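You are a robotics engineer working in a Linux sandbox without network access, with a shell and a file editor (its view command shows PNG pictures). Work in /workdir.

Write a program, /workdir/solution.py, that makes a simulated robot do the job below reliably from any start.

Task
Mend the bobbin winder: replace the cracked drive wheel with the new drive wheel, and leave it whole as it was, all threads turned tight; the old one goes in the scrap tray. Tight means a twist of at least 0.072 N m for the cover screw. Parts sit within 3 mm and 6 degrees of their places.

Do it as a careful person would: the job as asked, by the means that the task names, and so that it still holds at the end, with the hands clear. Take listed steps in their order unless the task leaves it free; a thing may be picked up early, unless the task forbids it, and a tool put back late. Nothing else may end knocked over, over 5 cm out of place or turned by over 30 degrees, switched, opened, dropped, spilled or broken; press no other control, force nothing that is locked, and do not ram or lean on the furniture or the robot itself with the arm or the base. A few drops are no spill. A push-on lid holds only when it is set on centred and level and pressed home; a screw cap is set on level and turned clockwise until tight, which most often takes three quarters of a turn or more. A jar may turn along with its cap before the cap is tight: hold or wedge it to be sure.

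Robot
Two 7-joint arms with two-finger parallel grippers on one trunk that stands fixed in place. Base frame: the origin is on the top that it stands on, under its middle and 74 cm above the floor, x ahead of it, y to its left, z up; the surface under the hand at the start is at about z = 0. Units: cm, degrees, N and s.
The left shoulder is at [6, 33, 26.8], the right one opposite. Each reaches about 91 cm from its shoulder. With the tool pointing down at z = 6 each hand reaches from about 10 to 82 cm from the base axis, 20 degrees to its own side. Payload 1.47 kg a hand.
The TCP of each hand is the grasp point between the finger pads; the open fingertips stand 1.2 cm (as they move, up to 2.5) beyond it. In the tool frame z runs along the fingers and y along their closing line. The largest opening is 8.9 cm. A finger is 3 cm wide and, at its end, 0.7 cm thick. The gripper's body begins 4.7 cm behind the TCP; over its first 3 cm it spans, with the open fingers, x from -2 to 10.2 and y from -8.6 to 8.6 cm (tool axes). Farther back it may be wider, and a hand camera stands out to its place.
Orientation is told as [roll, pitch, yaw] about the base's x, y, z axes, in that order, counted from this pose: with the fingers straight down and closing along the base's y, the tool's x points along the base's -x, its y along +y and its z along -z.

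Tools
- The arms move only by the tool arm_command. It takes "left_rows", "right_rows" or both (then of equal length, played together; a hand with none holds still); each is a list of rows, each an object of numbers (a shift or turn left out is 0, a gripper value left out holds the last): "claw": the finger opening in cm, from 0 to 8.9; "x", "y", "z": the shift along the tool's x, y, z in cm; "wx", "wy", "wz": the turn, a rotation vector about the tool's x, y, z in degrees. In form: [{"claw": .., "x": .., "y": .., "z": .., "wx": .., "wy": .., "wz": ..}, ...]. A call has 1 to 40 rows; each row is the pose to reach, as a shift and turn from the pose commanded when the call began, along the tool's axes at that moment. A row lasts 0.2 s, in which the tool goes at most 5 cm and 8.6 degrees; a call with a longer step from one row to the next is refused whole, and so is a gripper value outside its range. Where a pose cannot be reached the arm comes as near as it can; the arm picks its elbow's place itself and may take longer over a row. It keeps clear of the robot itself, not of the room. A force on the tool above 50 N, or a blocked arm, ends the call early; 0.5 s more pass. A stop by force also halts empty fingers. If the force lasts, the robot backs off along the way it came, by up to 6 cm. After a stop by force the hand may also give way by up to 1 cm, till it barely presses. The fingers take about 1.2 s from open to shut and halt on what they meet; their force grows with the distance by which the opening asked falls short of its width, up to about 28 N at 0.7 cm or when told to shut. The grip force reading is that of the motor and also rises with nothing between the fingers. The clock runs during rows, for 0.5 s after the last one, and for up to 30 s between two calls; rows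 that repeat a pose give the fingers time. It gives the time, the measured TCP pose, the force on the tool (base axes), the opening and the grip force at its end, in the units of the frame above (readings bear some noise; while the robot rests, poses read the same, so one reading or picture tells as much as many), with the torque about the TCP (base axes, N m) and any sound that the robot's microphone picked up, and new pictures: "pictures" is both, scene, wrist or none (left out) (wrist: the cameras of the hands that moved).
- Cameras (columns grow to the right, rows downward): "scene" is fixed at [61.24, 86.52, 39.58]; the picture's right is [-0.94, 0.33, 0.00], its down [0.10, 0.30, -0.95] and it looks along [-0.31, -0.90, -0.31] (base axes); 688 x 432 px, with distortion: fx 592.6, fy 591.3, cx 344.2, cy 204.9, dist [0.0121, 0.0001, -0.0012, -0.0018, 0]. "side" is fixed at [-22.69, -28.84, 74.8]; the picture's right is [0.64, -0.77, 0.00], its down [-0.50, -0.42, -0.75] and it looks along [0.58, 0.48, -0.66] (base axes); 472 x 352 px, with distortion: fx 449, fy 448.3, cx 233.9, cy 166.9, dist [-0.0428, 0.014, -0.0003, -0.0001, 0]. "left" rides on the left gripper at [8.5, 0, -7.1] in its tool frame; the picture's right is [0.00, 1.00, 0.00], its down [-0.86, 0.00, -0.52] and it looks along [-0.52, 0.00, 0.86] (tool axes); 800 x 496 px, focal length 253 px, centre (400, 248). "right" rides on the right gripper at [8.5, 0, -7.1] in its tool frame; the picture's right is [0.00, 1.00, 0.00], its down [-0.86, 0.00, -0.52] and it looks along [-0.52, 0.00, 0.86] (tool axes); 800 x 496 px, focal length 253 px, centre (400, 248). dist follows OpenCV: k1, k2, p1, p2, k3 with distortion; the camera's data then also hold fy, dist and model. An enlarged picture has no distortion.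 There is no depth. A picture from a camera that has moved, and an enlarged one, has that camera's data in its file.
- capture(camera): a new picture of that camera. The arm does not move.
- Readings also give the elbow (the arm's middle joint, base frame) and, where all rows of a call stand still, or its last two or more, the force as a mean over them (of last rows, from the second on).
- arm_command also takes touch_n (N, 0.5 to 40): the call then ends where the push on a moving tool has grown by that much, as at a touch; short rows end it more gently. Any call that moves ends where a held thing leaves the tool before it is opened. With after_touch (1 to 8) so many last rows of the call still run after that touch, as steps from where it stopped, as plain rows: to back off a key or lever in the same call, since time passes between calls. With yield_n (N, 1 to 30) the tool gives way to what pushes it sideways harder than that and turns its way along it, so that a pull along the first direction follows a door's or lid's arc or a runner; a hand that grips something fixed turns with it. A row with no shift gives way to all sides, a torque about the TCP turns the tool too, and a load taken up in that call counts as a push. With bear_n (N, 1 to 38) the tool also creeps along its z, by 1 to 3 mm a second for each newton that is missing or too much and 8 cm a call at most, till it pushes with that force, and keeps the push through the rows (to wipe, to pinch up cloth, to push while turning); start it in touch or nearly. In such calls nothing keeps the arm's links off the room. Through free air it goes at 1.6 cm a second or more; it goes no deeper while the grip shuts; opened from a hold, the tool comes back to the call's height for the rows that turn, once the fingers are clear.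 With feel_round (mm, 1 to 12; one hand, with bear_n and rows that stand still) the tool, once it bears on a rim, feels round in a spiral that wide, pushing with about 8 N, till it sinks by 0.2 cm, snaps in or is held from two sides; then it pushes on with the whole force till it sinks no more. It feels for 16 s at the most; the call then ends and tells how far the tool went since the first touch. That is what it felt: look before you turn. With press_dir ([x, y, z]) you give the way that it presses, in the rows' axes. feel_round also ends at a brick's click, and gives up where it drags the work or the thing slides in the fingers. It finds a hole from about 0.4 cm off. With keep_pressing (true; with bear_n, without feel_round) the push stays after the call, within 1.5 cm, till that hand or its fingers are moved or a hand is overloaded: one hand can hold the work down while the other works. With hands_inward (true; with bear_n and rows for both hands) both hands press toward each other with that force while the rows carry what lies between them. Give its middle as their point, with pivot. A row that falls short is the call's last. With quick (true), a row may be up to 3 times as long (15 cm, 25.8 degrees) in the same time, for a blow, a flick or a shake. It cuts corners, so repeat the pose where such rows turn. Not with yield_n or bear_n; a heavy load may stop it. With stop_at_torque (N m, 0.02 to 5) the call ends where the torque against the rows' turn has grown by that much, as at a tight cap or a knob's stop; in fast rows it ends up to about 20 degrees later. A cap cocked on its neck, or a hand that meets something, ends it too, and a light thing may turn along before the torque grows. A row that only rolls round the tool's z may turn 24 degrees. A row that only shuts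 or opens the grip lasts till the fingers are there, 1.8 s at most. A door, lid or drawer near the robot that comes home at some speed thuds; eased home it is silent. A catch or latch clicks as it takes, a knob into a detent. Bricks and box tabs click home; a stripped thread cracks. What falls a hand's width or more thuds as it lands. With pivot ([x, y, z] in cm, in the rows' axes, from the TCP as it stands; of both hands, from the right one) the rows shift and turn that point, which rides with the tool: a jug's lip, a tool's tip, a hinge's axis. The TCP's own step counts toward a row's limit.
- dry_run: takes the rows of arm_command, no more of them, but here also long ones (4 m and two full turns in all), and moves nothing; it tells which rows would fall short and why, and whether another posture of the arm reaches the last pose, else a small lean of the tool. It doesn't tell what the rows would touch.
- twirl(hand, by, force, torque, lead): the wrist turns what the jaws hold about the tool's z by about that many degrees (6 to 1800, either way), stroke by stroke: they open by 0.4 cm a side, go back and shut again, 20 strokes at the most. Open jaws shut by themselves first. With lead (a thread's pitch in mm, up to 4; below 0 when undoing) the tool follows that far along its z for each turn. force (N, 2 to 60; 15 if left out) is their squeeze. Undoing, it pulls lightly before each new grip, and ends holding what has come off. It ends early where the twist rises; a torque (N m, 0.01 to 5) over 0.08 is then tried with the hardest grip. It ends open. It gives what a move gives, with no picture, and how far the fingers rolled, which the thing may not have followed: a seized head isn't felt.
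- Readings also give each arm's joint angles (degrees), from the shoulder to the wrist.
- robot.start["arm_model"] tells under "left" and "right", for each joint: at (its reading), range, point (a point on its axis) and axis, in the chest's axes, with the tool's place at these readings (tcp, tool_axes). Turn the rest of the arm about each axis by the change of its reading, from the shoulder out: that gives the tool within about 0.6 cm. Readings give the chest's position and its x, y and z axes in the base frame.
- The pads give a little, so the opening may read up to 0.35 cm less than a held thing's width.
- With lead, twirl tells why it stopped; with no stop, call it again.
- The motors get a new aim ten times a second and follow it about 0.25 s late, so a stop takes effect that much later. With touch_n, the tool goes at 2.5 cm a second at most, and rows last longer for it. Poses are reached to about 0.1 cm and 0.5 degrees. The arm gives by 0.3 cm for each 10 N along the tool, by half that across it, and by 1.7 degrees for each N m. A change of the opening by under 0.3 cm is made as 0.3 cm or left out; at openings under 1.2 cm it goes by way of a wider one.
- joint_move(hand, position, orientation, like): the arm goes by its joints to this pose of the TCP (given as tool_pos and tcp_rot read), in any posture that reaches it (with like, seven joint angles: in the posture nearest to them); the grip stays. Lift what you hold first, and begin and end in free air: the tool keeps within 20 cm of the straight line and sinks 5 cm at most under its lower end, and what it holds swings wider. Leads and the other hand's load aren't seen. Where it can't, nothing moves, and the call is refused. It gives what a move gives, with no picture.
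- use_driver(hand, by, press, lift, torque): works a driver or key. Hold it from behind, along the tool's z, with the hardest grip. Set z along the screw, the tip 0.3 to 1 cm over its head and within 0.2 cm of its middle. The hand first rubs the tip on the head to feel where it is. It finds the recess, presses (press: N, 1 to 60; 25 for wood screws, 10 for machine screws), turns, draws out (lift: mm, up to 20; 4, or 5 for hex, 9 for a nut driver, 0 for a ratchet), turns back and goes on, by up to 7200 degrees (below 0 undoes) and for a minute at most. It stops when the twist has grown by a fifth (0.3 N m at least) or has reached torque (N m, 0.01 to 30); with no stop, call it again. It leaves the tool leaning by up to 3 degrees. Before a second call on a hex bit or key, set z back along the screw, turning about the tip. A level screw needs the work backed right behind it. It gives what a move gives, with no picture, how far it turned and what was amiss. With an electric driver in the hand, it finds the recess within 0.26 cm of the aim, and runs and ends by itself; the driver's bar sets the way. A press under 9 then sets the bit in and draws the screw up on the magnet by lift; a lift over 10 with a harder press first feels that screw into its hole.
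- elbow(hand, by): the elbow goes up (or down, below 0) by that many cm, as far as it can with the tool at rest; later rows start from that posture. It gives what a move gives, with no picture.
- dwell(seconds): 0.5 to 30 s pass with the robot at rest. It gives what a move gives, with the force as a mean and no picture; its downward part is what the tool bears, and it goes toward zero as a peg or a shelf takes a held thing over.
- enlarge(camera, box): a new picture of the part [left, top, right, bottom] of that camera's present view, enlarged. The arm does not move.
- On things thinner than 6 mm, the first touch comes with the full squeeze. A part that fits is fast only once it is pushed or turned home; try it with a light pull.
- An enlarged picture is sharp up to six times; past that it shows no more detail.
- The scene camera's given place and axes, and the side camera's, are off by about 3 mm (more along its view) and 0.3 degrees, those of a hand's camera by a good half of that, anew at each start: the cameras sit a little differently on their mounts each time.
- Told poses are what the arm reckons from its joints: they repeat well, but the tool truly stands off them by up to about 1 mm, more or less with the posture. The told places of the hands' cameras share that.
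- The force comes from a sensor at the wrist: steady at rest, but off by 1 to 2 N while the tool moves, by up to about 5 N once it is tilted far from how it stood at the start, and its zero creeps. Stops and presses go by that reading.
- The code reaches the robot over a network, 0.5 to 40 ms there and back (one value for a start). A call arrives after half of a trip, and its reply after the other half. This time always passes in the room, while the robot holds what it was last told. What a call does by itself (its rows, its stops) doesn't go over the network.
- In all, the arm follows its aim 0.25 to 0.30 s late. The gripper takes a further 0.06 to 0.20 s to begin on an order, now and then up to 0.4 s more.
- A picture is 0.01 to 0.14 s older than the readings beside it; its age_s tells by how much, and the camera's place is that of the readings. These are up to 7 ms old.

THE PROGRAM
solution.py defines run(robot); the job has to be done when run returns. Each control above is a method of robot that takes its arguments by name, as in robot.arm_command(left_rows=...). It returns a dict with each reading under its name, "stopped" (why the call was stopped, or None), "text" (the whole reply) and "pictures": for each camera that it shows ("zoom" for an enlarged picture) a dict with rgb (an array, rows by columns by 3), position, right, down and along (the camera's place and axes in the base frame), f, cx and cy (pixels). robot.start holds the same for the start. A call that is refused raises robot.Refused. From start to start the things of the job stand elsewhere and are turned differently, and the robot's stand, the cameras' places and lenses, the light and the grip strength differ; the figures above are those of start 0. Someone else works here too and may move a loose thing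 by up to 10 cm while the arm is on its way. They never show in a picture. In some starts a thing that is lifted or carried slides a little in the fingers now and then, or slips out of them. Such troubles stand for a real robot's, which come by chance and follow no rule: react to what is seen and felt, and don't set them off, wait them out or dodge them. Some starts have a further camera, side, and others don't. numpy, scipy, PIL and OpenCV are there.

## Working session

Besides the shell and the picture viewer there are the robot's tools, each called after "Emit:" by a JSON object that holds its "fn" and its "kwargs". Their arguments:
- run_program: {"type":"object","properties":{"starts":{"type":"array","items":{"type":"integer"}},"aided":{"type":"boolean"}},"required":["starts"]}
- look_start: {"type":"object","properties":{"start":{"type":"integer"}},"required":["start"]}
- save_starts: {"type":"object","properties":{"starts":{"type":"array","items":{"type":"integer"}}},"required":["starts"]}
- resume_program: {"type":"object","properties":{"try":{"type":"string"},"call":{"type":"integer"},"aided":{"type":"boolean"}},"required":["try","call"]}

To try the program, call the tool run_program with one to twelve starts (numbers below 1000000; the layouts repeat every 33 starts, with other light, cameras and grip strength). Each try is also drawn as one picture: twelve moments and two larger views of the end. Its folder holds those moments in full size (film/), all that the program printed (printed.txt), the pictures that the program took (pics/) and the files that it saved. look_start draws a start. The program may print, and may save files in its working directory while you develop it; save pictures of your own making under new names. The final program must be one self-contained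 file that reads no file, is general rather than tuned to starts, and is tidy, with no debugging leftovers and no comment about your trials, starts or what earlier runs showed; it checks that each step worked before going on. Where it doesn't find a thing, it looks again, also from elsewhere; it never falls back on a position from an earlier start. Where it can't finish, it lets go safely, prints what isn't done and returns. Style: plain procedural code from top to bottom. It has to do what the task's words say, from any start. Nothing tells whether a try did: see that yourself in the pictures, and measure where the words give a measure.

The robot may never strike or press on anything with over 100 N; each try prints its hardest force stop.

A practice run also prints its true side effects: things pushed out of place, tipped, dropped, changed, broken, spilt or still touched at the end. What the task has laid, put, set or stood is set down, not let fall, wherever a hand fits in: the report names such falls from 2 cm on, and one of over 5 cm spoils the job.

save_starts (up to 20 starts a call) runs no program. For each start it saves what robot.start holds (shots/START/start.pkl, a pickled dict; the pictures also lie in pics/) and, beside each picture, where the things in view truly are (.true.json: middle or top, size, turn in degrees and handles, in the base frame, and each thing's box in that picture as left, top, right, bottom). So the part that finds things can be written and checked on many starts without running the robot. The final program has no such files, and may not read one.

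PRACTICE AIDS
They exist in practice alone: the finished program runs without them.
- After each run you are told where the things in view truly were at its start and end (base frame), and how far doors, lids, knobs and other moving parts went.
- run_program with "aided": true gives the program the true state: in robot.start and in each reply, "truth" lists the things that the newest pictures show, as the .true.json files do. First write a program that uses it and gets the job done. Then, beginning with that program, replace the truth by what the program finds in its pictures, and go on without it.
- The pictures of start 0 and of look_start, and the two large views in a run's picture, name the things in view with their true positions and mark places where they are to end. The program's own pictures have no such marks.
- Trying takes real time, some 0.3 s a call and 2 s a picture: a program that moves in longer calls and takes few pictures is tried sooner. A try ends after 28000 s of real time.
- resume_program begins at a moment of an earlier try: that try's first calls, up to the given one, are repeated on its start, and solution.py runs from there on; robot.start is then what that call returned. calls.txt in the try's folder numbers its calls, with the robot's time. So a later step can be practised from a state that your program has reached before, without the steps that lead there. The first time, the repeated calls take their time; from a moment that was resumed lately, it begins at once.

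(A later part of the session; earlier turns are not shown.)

```bash
cd /workdir && cat src/p1.py; cat x6.py; cat dev.py
```

```text
"""Mend the bobbin winder: take it apart, swap the drive wheel, and put it together again.

The right hand does the work and looks with its own camera before every grasp and every fit.
The left hand holds the winder down while the collar is pulled. Units: cm, degrees, N, N m.
A pose is a pair of a position and a rotation matrix in the base frame.
"""
import itertools

import cv2
import numpy as np
from scipy.spatial.transform import Rotation

UP = np.array([0.0, 0.0, 1.0])
ZERO = np.zeros(3)
LEVEL = np.eye(3)
DOWN = np.diag([-1.0, 1.0, -1.0])
BASE = {'left': np.array([6.0, 33.0, 0.0]), 'right': np.array([6.0, -33.0, 0.0])}
LENS_PLACE = np.array([8.5, 0.0, -7.1])
LENS_AXES = np.array([[0.0, -0.856, -0.517], [1.0, 0.0, 0.0], [0.0, -0.517, 0.856]])

SPINDLE_TIP = 11.04
SCREWS = {'first screw': 4.4, 'second screw': -4.4}
THREAD, PITCH = 6 * 360, 0.07
SEAT = {'old wheel': 5.82, 'new wheel': 5.82, 'cover': 5.5, 'collar': 8.54, 'bobbin': 9.39, 'driver': 0.5}
HEAD_TIGHT, HEAD_FREE = 8.8, 9.25    # heights of a screw's top
RECESS, SCREW_LENGTH = 0.32, 1.6
PRESS = 0.33                        # how far the screwdriver's tip is aimed under the floor of a recess
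POST_TOP, COVER_TOP = 8.12, 8.4
HUNG = {name: ('cover', np.array([x, 0, 3.3]), LEVEL) for name, x in SCREWS.items()}
STAND_TOP = 3.98
TRAY_FLOOR = 0.4
TIGHT = 0.15                        # the twist to reach: twice what counts as tight
GOOD_MATCH, FAIR_MATCH = 0.65, 0.45   # shares of a thing's edges that a picture has to show
FIXED = (0, 0, 0, 0, 0, 0)
TRIES = 6
SLIPPED = 'left the tool'           # how the robot tells that the fingers have lost a thing
LOOKOUTS = [(0, 32), (50, 32), (-35, 32), (25, 48), (75, 36, -40), (10, 24)]
NUDGES = [ZERO, (0.5, 0, 0), (-0.5, 0, 0), (0, 0.5, 0), (0, -0.5, 0)]

now = {}                # the newest readings, and the robot itself
aim = {}                # the pose last commanded to each hand
where = {}              # for each thing, what it rests on or is held by, and its pose on that
lost = set()            # the things that have fallen, and lie no one knows how
views = []              # the first wide pictures of the table
unwound = dict.fromkeys(SCREWS, 0)      # how far each screw is turned out
twisted = {}            # for each thing, how far the hand's yaw on it was from the thing's own heading
mount = np.zeros(6)     # how the right camera sits off its told place: shift, then turn


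class Mishap(Exception):
    """A step did not work out."""


class Cramped(Mishap):
    """A hand cannot get where it is needed."""


# ---------------------------------------------------------------- geometry

def unit(v):
    return v / np.linalg.norm(v, axis=-1, keepdims=True)


def turn(vector):
    return Rotation.from_rotvec(vector, degrees=True).as_matrix()


def rotvec(matrix):
    return Rotation.from_matrix(matrix).as_rotvec(degrees=True)


def spin(angle):
    return turn([0, 0, angle])


def wrap(angle):
    return (angle + 180) % 360 - 180


def heading(v):
    return np.degrees(np.arctan2(v[1], v[0]))


def span(a, b):
    """Distance between two points, seen from above."""
    return float(np.hypot(a[0] - b[0], a[1] - b[1]))


def at_height(p, z):
    return np.array([p[0], p[1], z], float)


def attitude(yaw, lean=0.0):
    """Tool axes with the fingers down, leaned about their closing line."""
    return spin(yaw) @ turn([0, lean, 0]) @ DOWN


def yaw_of(axes):
    return heading(axes[:, 1]) - 90


def tilt_of(axes):
    return np.degrees(np.arccos(np.clip(axes[2, 2], -1, 1)))


def fingertip(width):
    """How far the fingertips stand beyond the TCP at this opening."""
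    return np.sqrt(5.5 ** 2 - (width / 2 - 0.9) ** 2) - 3.0


def compose(a, b):
    return a[0] + a[1] @ b[0], a[1] @ b[1]


def inverse(a):
    return -a[0] @ a[1], a[1].T


def raised(pose, by):
    return pose[0] + by * UP, pose[1]


def drawn_back(pose, by):
    """A tool's pose, drawn back along the fingers; raised instead where they lie rather level."""
    return (pose[0] - by * pose[1][:, 2], pose[1]) if tilt_of(pose[1]) > 135 else raised(pose, by)


def tool_pose(hand='right'):
    axes = Rotation.from_euler('xyz', now[hand + '_tcp_rot'], degrees=True).as_matrix() @ DOWN
    return np.array(now[hand + '_tool_pos'], float), axes


def pose_of(name, changes=()):
    """A thing's pose in the base frame, with trial changes to it and to what it rests on."""
    if name in ('table', 'hand'):
        return tool_pose() if name == 'hand' else (ZERO, LEVEL)
    support, at, axes = where[name]
    if name in changes:
        at, axes = at + changes[name][:3], turn(changes[name][3:]) @ axes
    return compose(pose_of(support, changes), (at, axes))


def attach(name, support, pose=None):
    """Note that a thing now rests on this support, at this pose in the base frame."""
    where[name] = (support, *compose(inverse(pose_of(support)), pose or pose_of(name)))


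def lose(name):
    attach(name, 'table')
    lost.add(name)


def is_lying(name):
    return tilt_of(pose_of(name)[1]) > 25


def family(name):
    """A thing and all that rests on it."""
    return [name] + [member for other in where if where[other][0] == name for member in family(other)]


def in_hand():
    return next((name for name in where if where[name][0] == 'hand'), None)


def slant():
    """How far the held thing is from upright in the fingers; below 0 where its top is toward the camera."""
    axes = DOWN @ where[in_hand()][2]
    return tilt_of(axes) * (1 if axes[0, 2] > 0.1 or abs(axes[1, 2]) > 0.25 else -1)


# ---------------------------------------------------------------- shapes of the things

def lathe(at, axes, profile, rings=(), sides=()):
    """A round solid; rings (r, z, points) and sides (r, z0, z1, points) are its visible edges."""
    return dict(at=at, axes=axes, profile=np.array(profile, float), rings=rings, sides=sides)


def block(at, axes, low, high, edges=False, wall=np.inf):
    """A box; with a wall's thickness it is hollow and open below."""
    return dict(at=at, axes=axes, low=np.array(low, float), high=np.array(high, float), edges=edges, wall=wall)


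def bobbin(at, axes):
    profile = [(1.283, 0), (1.283, 0.14), (1.177, 0.141), (1.177, 1.069), (1.283, 1.07), (1.283, 1.16)]
    rings = [(1.283, 0.14, 40), (1.283, 1.07, 40), (1.283, 1.161, 50), (0.314, 1.161, 20)]
    return [lathe(at, axes, profile, rings)]


def collar(at, axes):
    profile = [(1.511, 0.02), (1.511, 0.826), (1.465, 0.889)]
    rings = [(1.511, 0.02, 50), (1.511, 0.826, 50), (1.465, 0.89, 30), (0.305, 0.89, 24)]
    return [lathe(at, axes, profile, rings, [(1.511, 0.2, 0.7, 3)])]


def wheel(at, axes):
    profile = [(2, 0), (2.2, 0.2), (2.2, 0.7), (2, 0.9), (0.9, 0.911), (0.9, 2), (0.8, 2.1)]
    rings = [(2.2, 0.2, 50), (2.2, 0.7, 30), (1.712, 0.912, 60), (0.8, 2.101, 20), (0.433, 2.101, 24),
             (1.712, -0.001, 60), (0.433, -0.001, 24)]
    return [lathe(at, axes, profile, rings, [(0.9, 1.1, 1.9, 4)])]


def cover(at, axes):
    return [block(at, axes, [-5.41, -2.9, 0], [5.41, 2.9, 2.9], True, 0.3),
            block(at, axes @ DOWN, [-5.11, -2.6, -2.6], [5.11, 2.6, 0], True, 0),
            lathe(at, axes, [(0.48, 2.8), (0.48, 2.9)], [(0.48, 2.901, 16)])]


def screw(at, axes):
    """A screw, with its origin in the middle of the head's top."""
    profile = [(0.2, -SCREW_LENGTH), (0.2, -0.381), (0.44, -0.38), (0.44, -0.09), (0.345, 0)]
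    rings = [(0.44, -0.09, 26), (0.345, 0.001, 22), (0.28, 0.001, 22), (0.2, -SCREW_LENGTH, 12)]
    return [lathe(at, axes, profile, rings, [(0.44, -0.35, -0.12, 4), (0.2, -1.5, -0.5, 10)])]


def driver(at, axes):
    """The screwdriver, with its origin at the tip."""
    profile = [(0.06, 0), (0.24, 0.35), (0.24, 1.1), (0.3, 1.413), (0.3, 6.969), (0.59, 6.97),
               (1.257, 7.471), (1.257, 14.1), (1.1, 14.45)]
    rings = [(0.3, 1.413, 30), (1.257, 7.471, 50), (1.103, 14.451, 50)]
    return [lathe(at, axes, profile, rings, [(0.3, 1.6, 6, 20), (1.292, 7.9, 13.7, 14)])]


def stand(at, axes):
    """The screwdriver's stand, with its origin on the table under the screwdriver's hole."""
    holes = [lathe(at + x * axes[:, 0], axes, [(r, 3.9), (r, STAND_TOP)], [(r, STAND_TOP + 0.001, 24)])
             for x, r in ((0, 0.376), (-3.5, 0.312), (-6, 0.312))]
    return [block(at, axes, [-7.49, -2.48, 0], [2.5, 2.48, STAND_TOP], True), *holes]


def winder(at, axes):
    """The bare winder's works, with the origin on the table under the spindle."""
    spindle = lathe(at, axes, [(0.415, 5.5), (0.415, 8.51), (0.283, 8.56), (0.283, 10.94), (0.183, SPINDLE_TIP)],
                    [(0.283, 10.94, 24), (0.183, SPINDLE_TIP + 0.001, 16), (0.415, 8.51, 16)], [(0.283, 8.8, 10.7, 10)])
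    posts = [lathe(at + x * axes[:, 0], axes, [(0.55, 5.5), (0.55, 8.02), (0.45, POST_TOP)],
                   [(0.245, POST_TOP + 0.001, 20), (0.55, 8.02, 20)], [(0.55, 6, 7.8, 4)]) for x in SCREWS.values()]
    pinion = lathe(at + 2.755 * axes[:, 0], axes, [(0.495, 5.5), (0.495, 6.8), (0.355, 6.96)], [(0.355, 6.961, 14)])
    return [spindle, *posts, pinion]


def body(at, axes):
    """The winder's body: a box whose rounded top edges show as outlines against the table."""
    rims = [lathe(at + axes @ start, axes @ turn(swing), [(0.5, 0), (0.5, length)], sides=[(0.5, 1, length - 1, n)])
            for start, swing, length, n in (([-6.5, 5.5, 5], [0, 90, 0], 19, 24), ([-6.5, -5.5, 5], [0, 90, 0], 19, 24),
                                            ([-6.5, 5.5, 5], [90, 0, 0], 11, 12), ([12.5, 5.5, 5], [90, 0, 0], 11, 12))]
    return [*rims, block(at, axes, [-7, -6, 0], [13, 6, 5]), block(at, axes, [-6.5, -5.5, 0], [12.5, 5.5, 5.49])]


def fingers(at, axes):
    half, tip = now['right_width'] / 2, fingertip(now['right_width']) + 0.05
    return [block(at, axes, [-1.55, half - 0.05, -5], [1.55, half + 1.3, tip]),
            block(at, axes, [-1.55, -half - 1.3, -5], [1.55, 0.05 - half, tip])]


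SHAPE = {'bobbin': bobbin, 'collar': collar, 'old wheel': wheel, 'new wheel': wheel, 'cover': cover,
         'first screw': screw, 'second screw': screw, 'driver': driver, 'stand': stand,
         'winder': winder, 'body': body}


def bounds(name, axes):
    """The low and high corners of the box round a thing that is turned this way about its origin."""
    solid = SHAPE[name](ZERO, LEVEL)[0]
    if 'profile' in solid:
        points = [(r * np.cos(a), r * np.sin(a), z) for r, z in solid['profile'] for a in np.arange(24) * np.pi / 12]
    else:
        points = list(itertools.product(*zip(solid['low'], solid['high'])))
    return (points @ axes.T).min(0), (points @ axes.T).max(0)


def size_of(name, axes=LEVEL):
    return np.ptp(bounds(name, axes), axis=0)


def middle_of(name, axes):
    """The way from the origin of a thing that is turned this way to its middle, or to that of its handle."""
    return np.mean(bounds(name, axes), axis=0) + 3.5 * (name == 'driver') * axes[:, 2]


def resting(name, at, axes):
    """The pose of a thing that is turned this way and lies with its middle over a place."""
    return at - at_height(middle_of(name, axes), bounds(name, axes)[0][2]), axes


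# How each thing looks from above: patches of (colour, height, middle, half size, from, to), where
# from and to bound the distance from the rectangle of that half size.
ROUND = (0, 0)
SIGNS = {
    'winder': [('cream', 5.5, (3, 0), (10, 6), -1.6, -0.3), ('table', 5.5, (3, 0), (10, 6), 0.4, 2),
               ('red', 5.6, (10.2, 3), ROUND, -1, 1.4)],
    'tray': [('red', 1.6, ROUND, (5.5, 4.5), -2.5, 0), ('not red', 1.6, ROUND, (5.5, 4.5), 0.4, 1.5),
             ('table', 1.6, ROUND, (5.5, 4.5), 0.4, 2.5)],
    'stand': [('yellow', 15, ROUND, ROUND, -1, 1.1), ('yellow', 8.3, ROUND, ROUND, -1, 1.1),
              ('wood', STAND_TOP, (-2.5, 0), (5, 2.5), -3, 0),
              ('table', STAND_TOP, (-2.5, 0), (5, 2.5), 0.4, 2)],
    'leaflet': [('table', 0, (0, -1.5), (21, 1.4), -2, 0), ('not table', 0, (0, 1.5), (21, 1.4), -2, 0),
                ('not table', 0, (0, 9.6), (21, 9.6), -10, 0), ('table', 0, (0, 9.6), (21, 9.6), 0, 3)],
    'new wheel': [('dark', 0.7, ROUND, ROUND, 1.7, 2.2), ('not table', 0.9, ROUND, ROUND, -1, 2),
                  ('not dark', 1.3, ROUND, ROUND, -1, 1.4), ('table', 0.6, ROUND, ROUND, 2.6, 3.4)],
    'lying screw': [('not floor', 0.43, (-0.58, 0), (0.19, 0.44), -1, 0), ('not floor', 0.28, (0.2, 0), (0.6, 0.2), -1, 0),
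                    ('floor', 0.3, (0.5, 0), (0.4, 0.3), 0.05, 0.25), ('floor', 0.3, ROUND, (0.8, 0.44), 0.2, 0.5)],
}
HEADINGS = {'winder': range(0, 360, 4), 'tray': range(0, 180, 6), 'stand': range(0, 360, 8),
            'leaflet': range(-180, 0, 3), 'new wheel': [0], 'lying screw': range(0, 360, 4)}

# What a thing may fall on, as colour and height, and the turns in which it may then lie.
FLOORS = {'table': ('table', 0.0), 'tray': ('red', TRAY_FLOOR), 'winder': ('cream', 5.5), 'cover': ('grey', 2.9)}
RESTS = {name: [(0, -tilt, 0) for tilt in tilts] + [(90, 0, 0), (-90, 0, 0)] * (name == 'cover')
         for names, tilts in ((['bobbin', 'collar'], (0, 90)), (['old wheel', 'new wheel'], (0, 90, 135, 180)),
                              (['cover'], (0, 90, 180, 270)), (['driver'], [90]), (SCREWS, [78])) for name in names}

# The room that each thing takes: boxes of (middle, half size, height).
BULK = {
    'winder': [((3, 0), (10, 6), 5.5), (ROUND, (0.3, 0.3), SPINDLE_TIP), (ROUND, (5, 0.6), 8.2)],
    'body': [((10.2, 3), (0.4, 0.4), 11), ((10.2, 3), (1.6, 1.6), 5.8), ((10.2, -3), (1, 1), 9.5)],
    'cover': [(ROUND, (5.4, 2.9), 2.9)],
    'first screw': [(ROUND, (0.45, 0.45), 0)],
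    'second screw': [(ROUND, (0.45, 0.45), 0)],
    'collar': [(ROUND, (1.4, 1.4), 0.9)],
    'bobbin': [(ROUND, (1.2, 1.2), 1.2)],
    'old wheel': [(ROUND, (2, 2), 2.1)],
    'new wheel': [(ROUND, (2, 2), 2.1)],
    'driver': [(ROUND, (1.3, 1.3), 14.6)],
    'stand': [((-2.5, 0), (5, 2.5), STAND_TOP), ((-2.5, 0), (7.5, 1.5), 0.7)],
    'tray': [(ROUND, (5.5, 4.5), TRAY_FLOOR), *[((x, 0), (0.2, 4.5), 2.2) for x in (-5.3, 5.3)],
             *[((0, y), (5.5, 0.2), 2.2) for y in (-4.3, 4.3)]],
    'leaflet': [((0, 9.65), (21, 9.65), 26.5)],
    'wall': [((0, 50), (200, 50), 200)],
}

# How each thing is held: its width, the fingertips' height over its foot, and the opening beforehand.
GRIP = {'bobbin': (2.56, 0.22, 4.6), 'collar': (3.0, 0.16, 4.8), 'cover': (5.8, 1.0, 8.0),
        'old wheel': (1.8, 1.1, 3.4), 'new wheel': (1.8, 1.1, 3.4), 'driver': (2.6, 9.8, 5.0),
        'first screw': (0.88, -0.3, 2.0), 'second screw': (0.88, -0.3, 2.0)}


resume('058_start98', 9)
_mv=move
def move(pose, hand='right', shift=4.8, **o):
    if shift==0.25 and hand=='right' and in_hand() in SCREWS and not o:
        for k in range(14): _mv(raised(aim['right'],.15),shift=.05)
    return _mv(pose,hand,shift,**o)
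def run(robot):
    now.update(robot.start, robot=_Robot(robot)); now['mishaps']=0
    for h in BASE: aim[h]=tool_pose(h)
    def goal(yaw, lean): return grasp_pose('cover', yaw, lean)
    take('cover')
    set_down('cover', put_pose(np.array([42.,-9,0]), -90, 0), 'table', 0.)
    approach('cover', goal, lambda: grasp_options('cover'), 8, 8.0)
    for n in SCREWS:
        ok=hangs(n); off=where[n][1]-HUNG[n][1]; print(n, ok, off)
        if span(off,ZERO)>.3: bad=n
    pull(bad); hang(bad)


# ================================================================ development layer
import pickle as _pk, time as _time, traceback as _tb
np.set_printoptions(precision=2, suppress=True, linewidth=220)
_log = open('log.txt', 'w'); _n = [0]; _calls = [0]
def L(*a):
    print('%6.1f #%d' % (now.get('time_s', 0), _calls[0]), *a, file=_log); _log.flush()
def _truth(names=None):
    return [(t['name'][-9:], t.get('centre'), t['yaw'], t.get('tilt')) for t in now.get('truth') or [] if 'centre' in t and (not names or any(n in t['name'] for n in names))]
_call = call
def call(control, **a):
    _call(control, **a); _calls[0] += 1
    if control == 'arm_command':
        h = 'left' if 'left_rows' in a else 'right'
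        extra = [l for l in now['text'].split('\n') if not l.startswith(('left', 'right', 'chest', 'time', 'stopped', 'taken'))]
        L('   ', h[0], len(a[h + '_rows']), {k: v for k, v in a.items() if 'rows' not in k and k != 'press_dir'} or '', now[h + '_tool_pos'], now[h + '_tcp_rot'], 'F', now[h + '_ft_force'], 'T', now[h + '_wrist_torque'][2], 'w', now[h + '_width'], 'el', round(now[h + '_elbow'][2]), 'J7', round(now[h + '_joint angles'][6]),
          ('held', pose_of(in_hand())[0]) if in_hand() else '', (now['stopped'] or '').replace('the force on the tool changed by as much as was asked; the commanded', 'TOUCH#').split('#')[0][:150], extra or '')
    elif control == 'elbow': L('    elbow', now[a['hand'] + '_elbow'])
_follow = follow_aim
def follow_aim(hand, poses, stopped, pressed):
    at, axes = tool_pose(hand); _follow(hand, poses, stopped, pressed)
    if not stopped and (np.linalg.norm(at - poses[-1][0]) > .15 and np.linalg.norm(force(hand)) < 2.5): L('        OFF', at - poses[-1][0], rotvec(poses[-1][1].T @ axes))
_reach = reachable
class _Robot:
    def __init__(s, r): s.r = r; s.last = ''
    def __getattr__(s, k): return getattr(s.r, k)
    def dry_run(s, **a):
        try: out = s.r.dry_run(**a); s.last = out['text']; return out
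        except s.r.Refused as e: s.last = 'REFUSED ' + str(e); raise
def reachable(*legs):
    ok = _reach(*legs); _calls[0] += 1
    if not ok:
        t = ' '.join(now['robot'].last.split()); t = t[t.find('('):][:90] if '(' in t else t[:150]
        L('      unreachable', [(h[0], len(p)) for h, p in legs], legs[0][1][-1][0], round(yaw_of(legs[0][1][-1][1])), t)
    return ok
def _store(p, tag):
    if 'id' not in p:
        _n[0] += 1; p['id'] = '%03d_%s' % (_n[0], tag.replace(' ', '_'))
        q = {k: v for k, v in p.items() if k not in ('tone', 'colours', 'rgb')}
        q.update(png=cv2.imencode('.png', p['rgb'])[1], where=dict(where), mount=mount.copy(), state={k: v for k, v in now.items() if k.startswith(('right', 'left'))}, truth=now.get('truth'))
        _pk.dump(q, open(p['id'] + '.pkl', 'wb'))
    return p['id']
_fit = fit
def fit(pictures, slacks, *a, **k):
    ids = [_store(p, list(slacks)[0]) for p in pictures]
    c, s = _fit(pictures, slacks, *a, **k)
    L('  fit', ids[-1], *(a or ''), {n: round(float(v), 2) for n, v in s.items()}, *[(n, v[:6 if np.abs(v[3:]).max() > .01 else 3]) for n, v in c.items() if np.abs(v).max() > .02])
    _pk.dump((slacks, c), open(ids[-1] + '.fit%d' % (slacks[list(slacks)[0]][2] > .5), 'wb'))
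    return c, s
_search = search
def search(pictures, name, *a, **k):
    ids = [_store(p, 'wide') for p in pictures]; s, pose = _search(pictures, name, *a, **k)
    L('  search', name, ids[-1], round(s, 2), pose[0], round(heading(pose[1][:, 0]))); return s, pose
_measure = measure
def measure(name, **k):
    ok = _measure(name, **k)
    L('  measured', name, ok, pose_of(name)[0], round(heading(pose_of(name)[1][:, 0]), 1), [round(float(where[s][1][2]), 2) for s in SCREWS], _truth(['cover', 'collar', 'bobbin', 'wheel'] if name == 'winder' else [name.split()[-1]])); return ok
_stp = screws_to_posts
def screws_to_posts():
    ways, offs, q = _stp(); L('  POSTS', *ways, *offs[:, :2], q, [t[3] for t in _truth(['cover screw'])]); return ways, offs, q
_bs = best_shift
def best_shift(picture, name, *a, **k):
    _store(picture, name); return _bs(picture, name, *a, **k)
_fh = feel_head
def feel_head():
    h = _fh(); L('  HEAD', round(h, 2)); return h
_attempt = attempt
_marks = []
def attempt(*step):
    L('STEP', step[0], step[1].__name__, step[2:]); _marks.append(round(now['time_s']))
    if STOP_AT and len(_marks) > STOP_AT: raise Mishap('(dev stop)')
    _pk.dump(dict(where=dict(where), mount=mount.copy(), aim=dict(aim), step=len(_marks) - 1, twisted=dict(twisted), unwound=dict(unwound)), open('step%02d.state' % (len(_marks) - 1), 'wb'))
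    return _attempt(*step)
_recover = recover
def recover():
    L('MISHAP', _tb.format_exc().splitlines()[-1])
    now['robot'].capture(camera='scene'); _calls[0] += 1
    now['truth'] = now['robot'].capture(camera='right').get('truth'); _calls[0] += 1
    L('   truth', _truth()); print('  t', now['time_s'], 'step', len(_marks) - 1); _recover()
_run = run
def run(robot):
    t0 = _time.process_time()
    try: _run(_Robot(robot))
    except Exception: L(_tb.format_exc()); print(_tb.format_exc()[-200:])
    L('END', _marks); print('t', now['time_s'], 'cpu', round(_time.process_time() - t0))
STOP_AT = 0
def resume(folder, step):
    global STEPS
    import glob
    st = _pk.load(open('/workdir/runs/%s/step%02d.state' % (folder, step), 'rb'))
    where.update({k.replace('pins', 'body'): v for k, v in st['where'].items()}); mount[:] = st['mount']; aim.update(st['aim']); twisted.update(st.get('twisted', {})); unwound.update(st.get('unwound', {}))
    for f in sorted(glob.glob('/workdir/runs/%s/00[1-5]_wide.pkl' % folder)):
        p = _pk.load(open(f, 'rb')); p['rgb'] = cv2.imdecode(p['png'], 1); views.append(p)
    _marks.extend([0] * step); STEPS = STEPS[step:]
# ---- injected drops
DROPS = {}      # thing -> list of lift numbers at which the fingers are opened on the way
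SEED = 0
_lifts = {}; _armed = []
_grip = grip
def grip(name, pose):
    _grip(name, pose); _armed.clear()
    if abs(slant()) < 8 and now['mishaps'] == 0:
        _lifts[name] = _lifts.get(name, 0) + 1
        if _lifts[name] in DROPS.get(name, ()): _armed.append(name)
_play = play
def play(hand, poses, claw=None, **o):
    if _armed and hand == 'right' and o.get('quick') and len(poses) > 3 and in_hand() == _armed[0]:
        name = _armed.pop(); rng = np.random.default_rng(int(abs(now['robot'].start['right_tool_pos'][0]) * 100) + len(name) + SEED + _lifts[name])
        k = min(len(poses), int(rng.integers(2, 8))); part = poses[:k + 2]
        rows = as_rows(hand, part)
        for r in rows[k - 1:]: r['claw'] = min(8.8, now['right_width'] + 1.5)
        call('arm_command', right_rows=rows, quick=True); aim[hand] = tool_pose()
        L('DROP', name, k); _play(hand, [aim[hand]], 0)
    return _play(hand, poses, claw, **o)
_rec = recognise
def recognise(name, at):
    global L
    keep = L; L = lambda *a: None; t0 = _time.process_time()
    try: ok = _rec(name, at)
    finally: L = keep
    p, ax = pose_of(name); lo, hi = bounds(name, LEVEL)
    _pk.dump((name, at), open('%03d.rec' % _n[0], 'wb'))
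    L('  RECOG', _n[0], name, at, ok, *((p + ax @ (lo + hi) / 2, round(tilt_of(ax))) if ok else ''), [t[1::2] for t in _truth([name.split()[-1] if name in SCREWS else name.replace('new ', 'new drive ').replace('old ', 'cracked drive ')]) if t[0][-4:] == name[-4:]], 'cpu %.1f' % (_time.process_time() - t0)); return ok
_strays = strays
def strays(picture, name):
    t0 = _time.process_time(); r = _strays(picture, name); L('  STRAYS', _store(picture, 'wide'), name, len(r), *r[:4], 'cpu %.1f' % (_time.process_time() - t0)); return r
for _f in ('take', 'park', 'drag', 'hang', 'seat', 'hunt'):
    def _w(*a, _g=globals()[_f], _f=_f):
        L(' >', _f, *a, round(slant()) if in_hand() else ''); return _g(*a)
    globals()[_f] = _w
```

```bash
cd /workdir && cat src/p2.py
```

```text
# ---------------------------------------------------------------- finding things by colour

def camera(picture, change=0):
    """The camera of a picture; the right one is corrected by what is known of its mount."""
    offset = (mount + change) * (picture['hand'] == 'right')
    u, _, vt = np.linalg.svd(np.column_stack([picture['right'], picture['down'], picture['along']]))
    axes = u @ vt
    return dict(eye=picture['position'] + axes @ offset[:3], axes=axes @ turn(offset[3:]), f=picture['f'],
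                middle=np.array([picture['cx'], picture['cy']]) - 0.5, size=picture['rgb'].shape[1::-1])


def project(cam, points):
    d = (points - cam['eye']) @ cam['axes']
    return cam['middle'] + cam['f'] * d[..., :2] / np.maximum(d[..., 2:], 1e-3)


def sample(image, pixels, border=cv2.BORDER_REPLICATE):
    flat = np.clip(pixels, -9, 9999).astype(np.float32).reshape(len(pixels), -1, 2)
    values = cv2.remap(image, flat, None, cv2.INTER_LINEAR, borderMode=border)
    return values.reshape(pixels.shape[:-1] + image.shape[2:])


def colours(picture):
    """How much each pixel is of each named colour, judged against the green of the table."""
    if 'colours' not in picture:
        r, g, b = np.log(cv2.GaussianBlur(picture['rgb'].astype(np.float32), (0, 0), 0.8) + 3).transpose(2, 0, 1)
        u, v = r - g, b - g
        counts, us, vs = np.histogram2d(u[g > 3.5], v[g > 3.5], 40, [[-0.44, -0.04]] * 2)
        counts = cv2.GaussianBlur(counts, (0, 0), 1.5)
        peaks = (counts == cv2.dilate(counts, np.ones((7, 7)))) * counts
        i, j = np.unravel_index((peaks * us[:-1, None] ** 4 * vs[:-1] ** 2).argmax(), counts.shape)
        u, v = u - np.float32(us[i] + 0.005), v - np.float32(vs[j] + 0.005)
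        off = np.hypot(u, v)
        tint = np.hypot(*(x - np.median(x[100:-100, 250:-250]) for x in (u + v, 0.7 * (u - v))))
        light = g - (np.median(g[off < 0.04]) if (off < 0.04).any() else np.median(g))

        def above(x, limit, soft):
            return np.clip((x - limit) / soft + 0.5, 0, 1)
        picture['colours'] = {
            'table': above(-off, -0.085, 0.06),
            'floor': above(-tint, -0.08, 0.05) * above(g - cv2.blur(g, (151, 151)), -0.45, 0.2),
            'dark': above(-light, 0.45, 0.4) * above(-u, -0.4, 0.1),
            'cream': above(-np.hypot(u - 0.2, v - 0.04), -0.1, 0.06) * above(light, -0.1, 0.3),
            'grey': above(-np.hypot(u - 0.12, v - 0.17), -0.11, 0.06),
            'red': above(u, 0.5, 0.2) * above(v, -0.16, 0.1),
            'wood': above(u, 0.34, 0.1) * above(-v, 0.05, 0.08) * above(v, -0.65, 0.2),
            'yellow': above(-v, 0.35, 0.2) * above(-u, -0.5, 0.1)}
    return picture['colours']


def grid(middle, reach, step):
    """Places on the table within a square around the middle."""
    line = np.arange(-round(reach / step), round(reach / step) + 1) * step
    x, y = np.meshgrid(middle[0] + line, middle[1] + line, indexing='ij')
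    return np.dstack([x, y, 0 * x])


def plan(pictures, kind, places):
    """How much each place shows a colour in any of the pictures, or with 'not', in none."""
    found = np.max([sample(colours(picture)[kind.split()[-1]], project(camera(picture), places), cv2.BORDER_CONSTANT)
                    for picture in pictures], axis=0)
    return 1 - found if kind.startswith('not') else found


def box_distance(local, middle, half):
    d = np.abs(local[..., :2] - middle) - half
    return np.linalg.norm(np.maximum(d, 0), axis=-1) + np.minimum(d.max(-1), 0)


def search(pictures, name, middle, reach, floor=0.0):
    """The best match of a thing's colour patches near the middle, as (score, pose)."""
    size = max(np.hypot(*np.abs(mid) + half) + far for _, _, mid, half, _, far in SIGNS[name])
    step = float(np.clip(size / 26, reach / 250, 1.0))
    places, stamp = grid(middle, reach + size, step) + floor * UP, grid(ROUND, size, step)
    maps = [plan(pictures, kind, places + z * UP) for kind, z, *_ in SIGNS[name]]
    near = np.hypot(places[..., 0] - middle[0], places[..., 1] - middle[1]) < reach
    best = -1.0, None
    for yaw in HEADINGS[name]:
        score = near.astype(np.float32)
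        for found, (_, _, mid, half, inner, outer) in zip(maps, SIGNS[name]):
            d = box_distance(stamp @ spin(yaw), mid, half)
            patch = np.clip(np.minimum(d - inner, outer - d) / step + 0.5, 0, 1).astype(np.float32)
            score *= cv2.filter2D(found, -1, patch / patch.sum())
        k = np.unravel_index(score.argmax(), score.shape)
        if score[k] > best[0]:
            best = float(score[k]), (places[k], spin(yaw))
    return best


def strays(picture, name):
    """The places where a picture shows something unknown of about this thing's size, the likeliest first."""
    def meet(pixels, z):
        rays = np.c_[(pixels - cam['middle']) / cam['f'], np.ones(len(pixels))] @ cam['axes'].T
        return cam['eye'] + rays * (z - cam['eye'][2]) / np.minimum(rays[:, 2:], -0.1)

    def is_over_support(points):
        at, axes = pose_of(support)
        return support == 'table' or box_distance((points - at) @ axes, *BULK[support][0][:2]) < -0.3
    cam, own, found = camera(picture), family(name), []
    for support, (kind, height) in FLOORS.items():
        floor = pose_of(support)[0][2] + height
        mask = np.uint8(colours(picture)['yellow'] > 0.5 if name == 'driver' else colours(picture)[kind] < 0.5)[::2, ::2]
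        for z in np.arange(floor + 0.5, 16) if name != 'driver' else ():
            points = meet(2 * np.c_[columns, rows], z)
            mask[rows, columns] = (room(points, own) > 0.3) & (z > floor + 1 or is_over_support(points))
        _, _, stats, middles = cv2.connectedComponentsWithStats(mask.copy())
        for count, at in zip(stats[1:, cv2.CC_STAT_AREA], meet(2 * middles[1:], floor + size_of(name).min() / 2)):
            area = count * (2 * (at - cam['eye']) @ cam['axes'][:, 2] / cam['f']) ** 2
            misfit = abs(np.log(area / np.sort(size_of(name))[1:].prod() / 0.7))
            if misfit < 1.4 and support not in (name, *lost) and is_over_support(at) and room(at, own) > 0:
                found.append((misfit + span(at, pose_of(name)[0]) / 15 + (room(at, own) < 0.8), at_height(at, floor)))
    return [at for _, at in sorted(found, key=lambda stray: stray[0]) if visible(picture['fingers'], at[None], cam)[0]]


# ---------------------------------------------------------------- measuring things by their edges

def outline(solid, eye):
    """Points on a solid's edges, with the edges' directions."""
    points, along = [np.zeros((0, 3))], [np.zeros((0, 3))]
    for r, z, n in solid.get('rings', ()):
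        a = np.linspace(0, 2 * np.pi, n, endpoint=False)
        points.append(np.c_[r * np.cos(a), r * np.sin(a), np.full(n, z)])
        along.append(np.c_[-np.sin(a), np.cos(a), np.zeros(n)])
    ex, ey, _ = (eye - solid['at']) @ solid['axes']
    for r, z0, z1, n in solid.get('sides', ()):
        for side in (-1, 1):
            a = np.arctan2(ey, ex) + side * np.arccos(r / max(r, np.hypot(ex, ey)))
            points.append(np.c_[np.full(n, r * np.cos(a)), np.full(n, r * np.sin(a)), np.linspace(z0, z1, n)])
            along.append(np.tile(UP, (n, 1)))
    if solid.get('edges'):
        (x0, y0, z0), (x1, y1, z1) = solid['low'], solid['high']
        corners = [(x0, y0), (x1, y0), (x1, y1), (x0, y1)]
        for i, corner in enumerate(corners):
            for a, b, n in (((*corners[i - 1], z1), (*corner, z1), 30 if i % 2 else 24),
                            ((*corners[i - 1], z0), (*corner, z0), 14), ((*corner, z0), (*corner, z1), 5)):
                points.append(np.linspace(a, b, n + 2)[1:-1])
                along.append(np.tile(unit(np.subtract(b, a)), (n, 1)))
    return solid['at'] + np.vstack(points) @ solid['axes'].T, np.vstack(along) @ solid['axes'].T


def solids_of(names, changes=()):
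    return [solid for name in names if name in SHAPE for solid in SHAPE[name](*pose_of(name, changes))]


def outlines(names, eye, changes=()):
    """The edge points of these things, with their directions and the name of the thing for each."""
    parts = [(*outline(solid, eye), name) for name in names for solid in solids_of([name], changes)]
    points, along, owners = zip(*parts)
    return np.vstack(points), np.vstack(along), np.repeat(owners, [len(part) for part in points])


def inside(solid, points):
    q = (points - solid['at']) @ solid['axes']
    if 'profile' in solid:
        r, z = solid['profile'].T
        return np.hypot(q[..., 0], q[..., 1]) < np.interp(q[..., 2], z, r, 0, 0) - 0.004
    low, high, wall = solid['low'], solid['high'], solid['wall']
    within = np.all((q > low + 0.004) & (q < high - 0.004), axis=-1)
    within[within] = np.any((q[within] < low + (wall, wall, 0)) | (q[within] > high - wall), axis=-1)
    return within


def visible(solids, points, cam):
    depths = np.r_[np.arange(0.03, 1, 0.04), np.arange(1, 4, 0.08), np.arange(4, 18, 0.25)]
    rays = points[:, None] + unit(cam['eye'] - points)[:, None] * depths[:, None]
    pixels = project(cam, points)
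    clear = np.all((pixels > 4) & (pixels < np.array(cam['size']) - 5), axis=1)
    for solid in solids:
        clear[clear] = ~inside(solid, rays[clear]).any(1)
    return clear


def tone(picture):
    """The smoothed picture, with its dark parts brought up. Also notes how grainy it is."""
    if 'tone' not in picture:
        smooth = cv2.GaussianBlur(np.sqrt(picture['rgb'].astype(np.float32) / 255 + 0.01), (0, 0), 0.9)
        picture['tone'] = smooth
        picture['grain'] = float(np.median(np.linalg.norm(smooth[2::5, ::5] - smooth[:-2:5, ::5], axis=-1)) / 2)
    return picture['tone']


def nearest_edges(picture, pixels, tangents, reach):
    """For each pixel, how far across its edge the picture has one, and how clear that one is."""
    normals = tangents @ [[0, 1], [-1, 0]]
    d = np.arange(-reach - 1, reach + 1.01, 0.5)
    line = pixels[:, None, None] + d[:, None, None] * normals[:, None, None]
    values = sample(tone(picture), line + np.array([[-2], [0], [2]]) * tangents[:, None, None]).mean(2)
    d, slope = d[3:-3], np.linalg.norm(values[:, 4:] - values[:, :-4], axis=-1) / 2
    before, here, after = slope[:, :-2], slope[:, 1:-1], slope[:, 2:]
    peak = (here >= before) & (here > after)
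    k = np.arange(len(pixels)), np.argmax(peak * np.sqrt(here) * np.exp(-0.8 * (d / reach) ** 2), axis=1)
    shift = 0.25 * (after[k] - before[k]) / (np.abs(2 * here[k] - before[k] - after[k]) + 1e-9)
    clearness = peak[k] * np.clip((here[k] - picture['grain']) / 0.016, 0, 1) ** 2
    return d[k[1]] + np.clip(shift, -0.25, 0.25), clearness, normals


def motions(name, points, owners, cam, changes):
    """How the edge points move, as the camera sees them, with each of a thing's six freedoms."""
    if name == 'mount':
        origin, frame, share = cam['eye'], cam['axes'], -1
    else:
        origin, frame = pose_of(name, changes)[0], pose_of(where[name][0], changes)[1]
        share = np.isin(owners, family(name))[:, None]
    return ([share * axis + 0 * points for axis in frame.T]
            + [share * np.cross(np.radians(axis), points - origin) for axis in frame.T])


def fit(pictures, slacks, start=ZERO, reaches=(0.35, 0.2, 0.12, 0.07, 0.04)):
    """Adjust the poses of things until their edges lie on those of the pictures.

    slacks tells for each thing how far it may be off in shift and turn; start is a first shift for
    the first of them. Returns the changes, and for each thing the share of its edges that was found.
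    """
    names = [name for name in slacks if name != 'mount']
    prior = (np.concatenate(list(slacks.values())) + 1e-4) ** -2
    x = np.r_[start, np.zeros(len(prior) - 3)]
    changes = dict(zip(slacks, x.reshape(-1, 6)))
    for reach in reaches:
        solids, rows = solids_of(where, changes), []
        for picture in pictures:
            cam = camera(picture, changes.get('mount', 0))
            points, along, owners = outlines(names, cam['eye'], changes)
            clear = visible(solids + picture['fingers'], points, cam)
            if clear.sum() < 10:
                return changes, dict.fromkeys(names + ['all', 'count'], 0.0)
            points, along, owners = points[clear], along[clear], owners[clear]
            pixels = project(cam, points)
            tangents = unit(project(cam, points + 0.01 * along) - pixels + 1e-9)
            window = max(3, round(reach * cam['f'] / np.linalg.norm(points.mean(0) - cam['eye'])))
            gap, weight, normals = nearest_edges(picture, pixels, tangents, window)
            moves = np.array([move for name in slacks for move in motions(name, points, owners, cam, changes)])
            slopes = ((project(cam, points + 1e-3 * moves) - pixels) * normals).sum(-1).T / 1e-3
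            rows.append((slopes, gap, weight, owners))
        slopes, gaps, weights, owners = map(np.concatenate, zip(*rows))
        step = 0 * x
        for scale in np.geomspace(window, max(0.8, window / 5), 6):
            w = weights / (1 + ((gaps - slopes @ step) / scale) ** 2) ** 2 / (4 * scale ** 2)
            step = np.linalg.solve(slopes.T @ (slopes * w[:, None]) + np.diag(prior), slopes.T @ (w * gaps) - prior * x)
        x += step
    found = (weights > 0.03) & (np.abs(gaps - slopes @ step) < 1.5)
    shares = {name: found[owners == name].sum() / max(12, np.sum(owners == name)) for name in names}
    return changes, dict(shares, all=found.sum() / max(40, len(found)), count=found.sum())


def best_shift(picture, name, shifts, changes=(), blur=0.0):
    """The shift that lays a thing's edges best on the picture's, and by what factor it stands out."""
    cam = camera(picture)
    points, along, _ = outlines([name], cam['eye'], changes)
    clear = visible(solids_of([name, where[name][0]], changes), points, cam)
    if clear.sum() < 10:
        return ZERO, 0.0
    points, along = points[clear], along[clear]
    across = unit(project(cam, points + 0.01 * along) - project(cam, points)) @ [[0, 1], [-1, 0]]
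    across *= max(1.0, blur * cam['f'] / np.linalg.norm(points[0] - cam['eye']))
    pixels = project(cam, points + shifts[:, None])
    slopes = np.linalg.norm(sample(tone(picture), pixels + across) - sample(tone(picture), pixels - across), axis=-1)
    scores = np.sqrt(slopes).mean(1)
    return shifts[scores.argmax()], scores.max() / np.median(scores)


def adopt(changes):
    for name, change in changes.items():
        if name == 'mount':
            mount[:] += change
        else:
            support, at, axes = where[name]
            where[name] = support, at + change[:3], turn(change[3:]) @ axes
```

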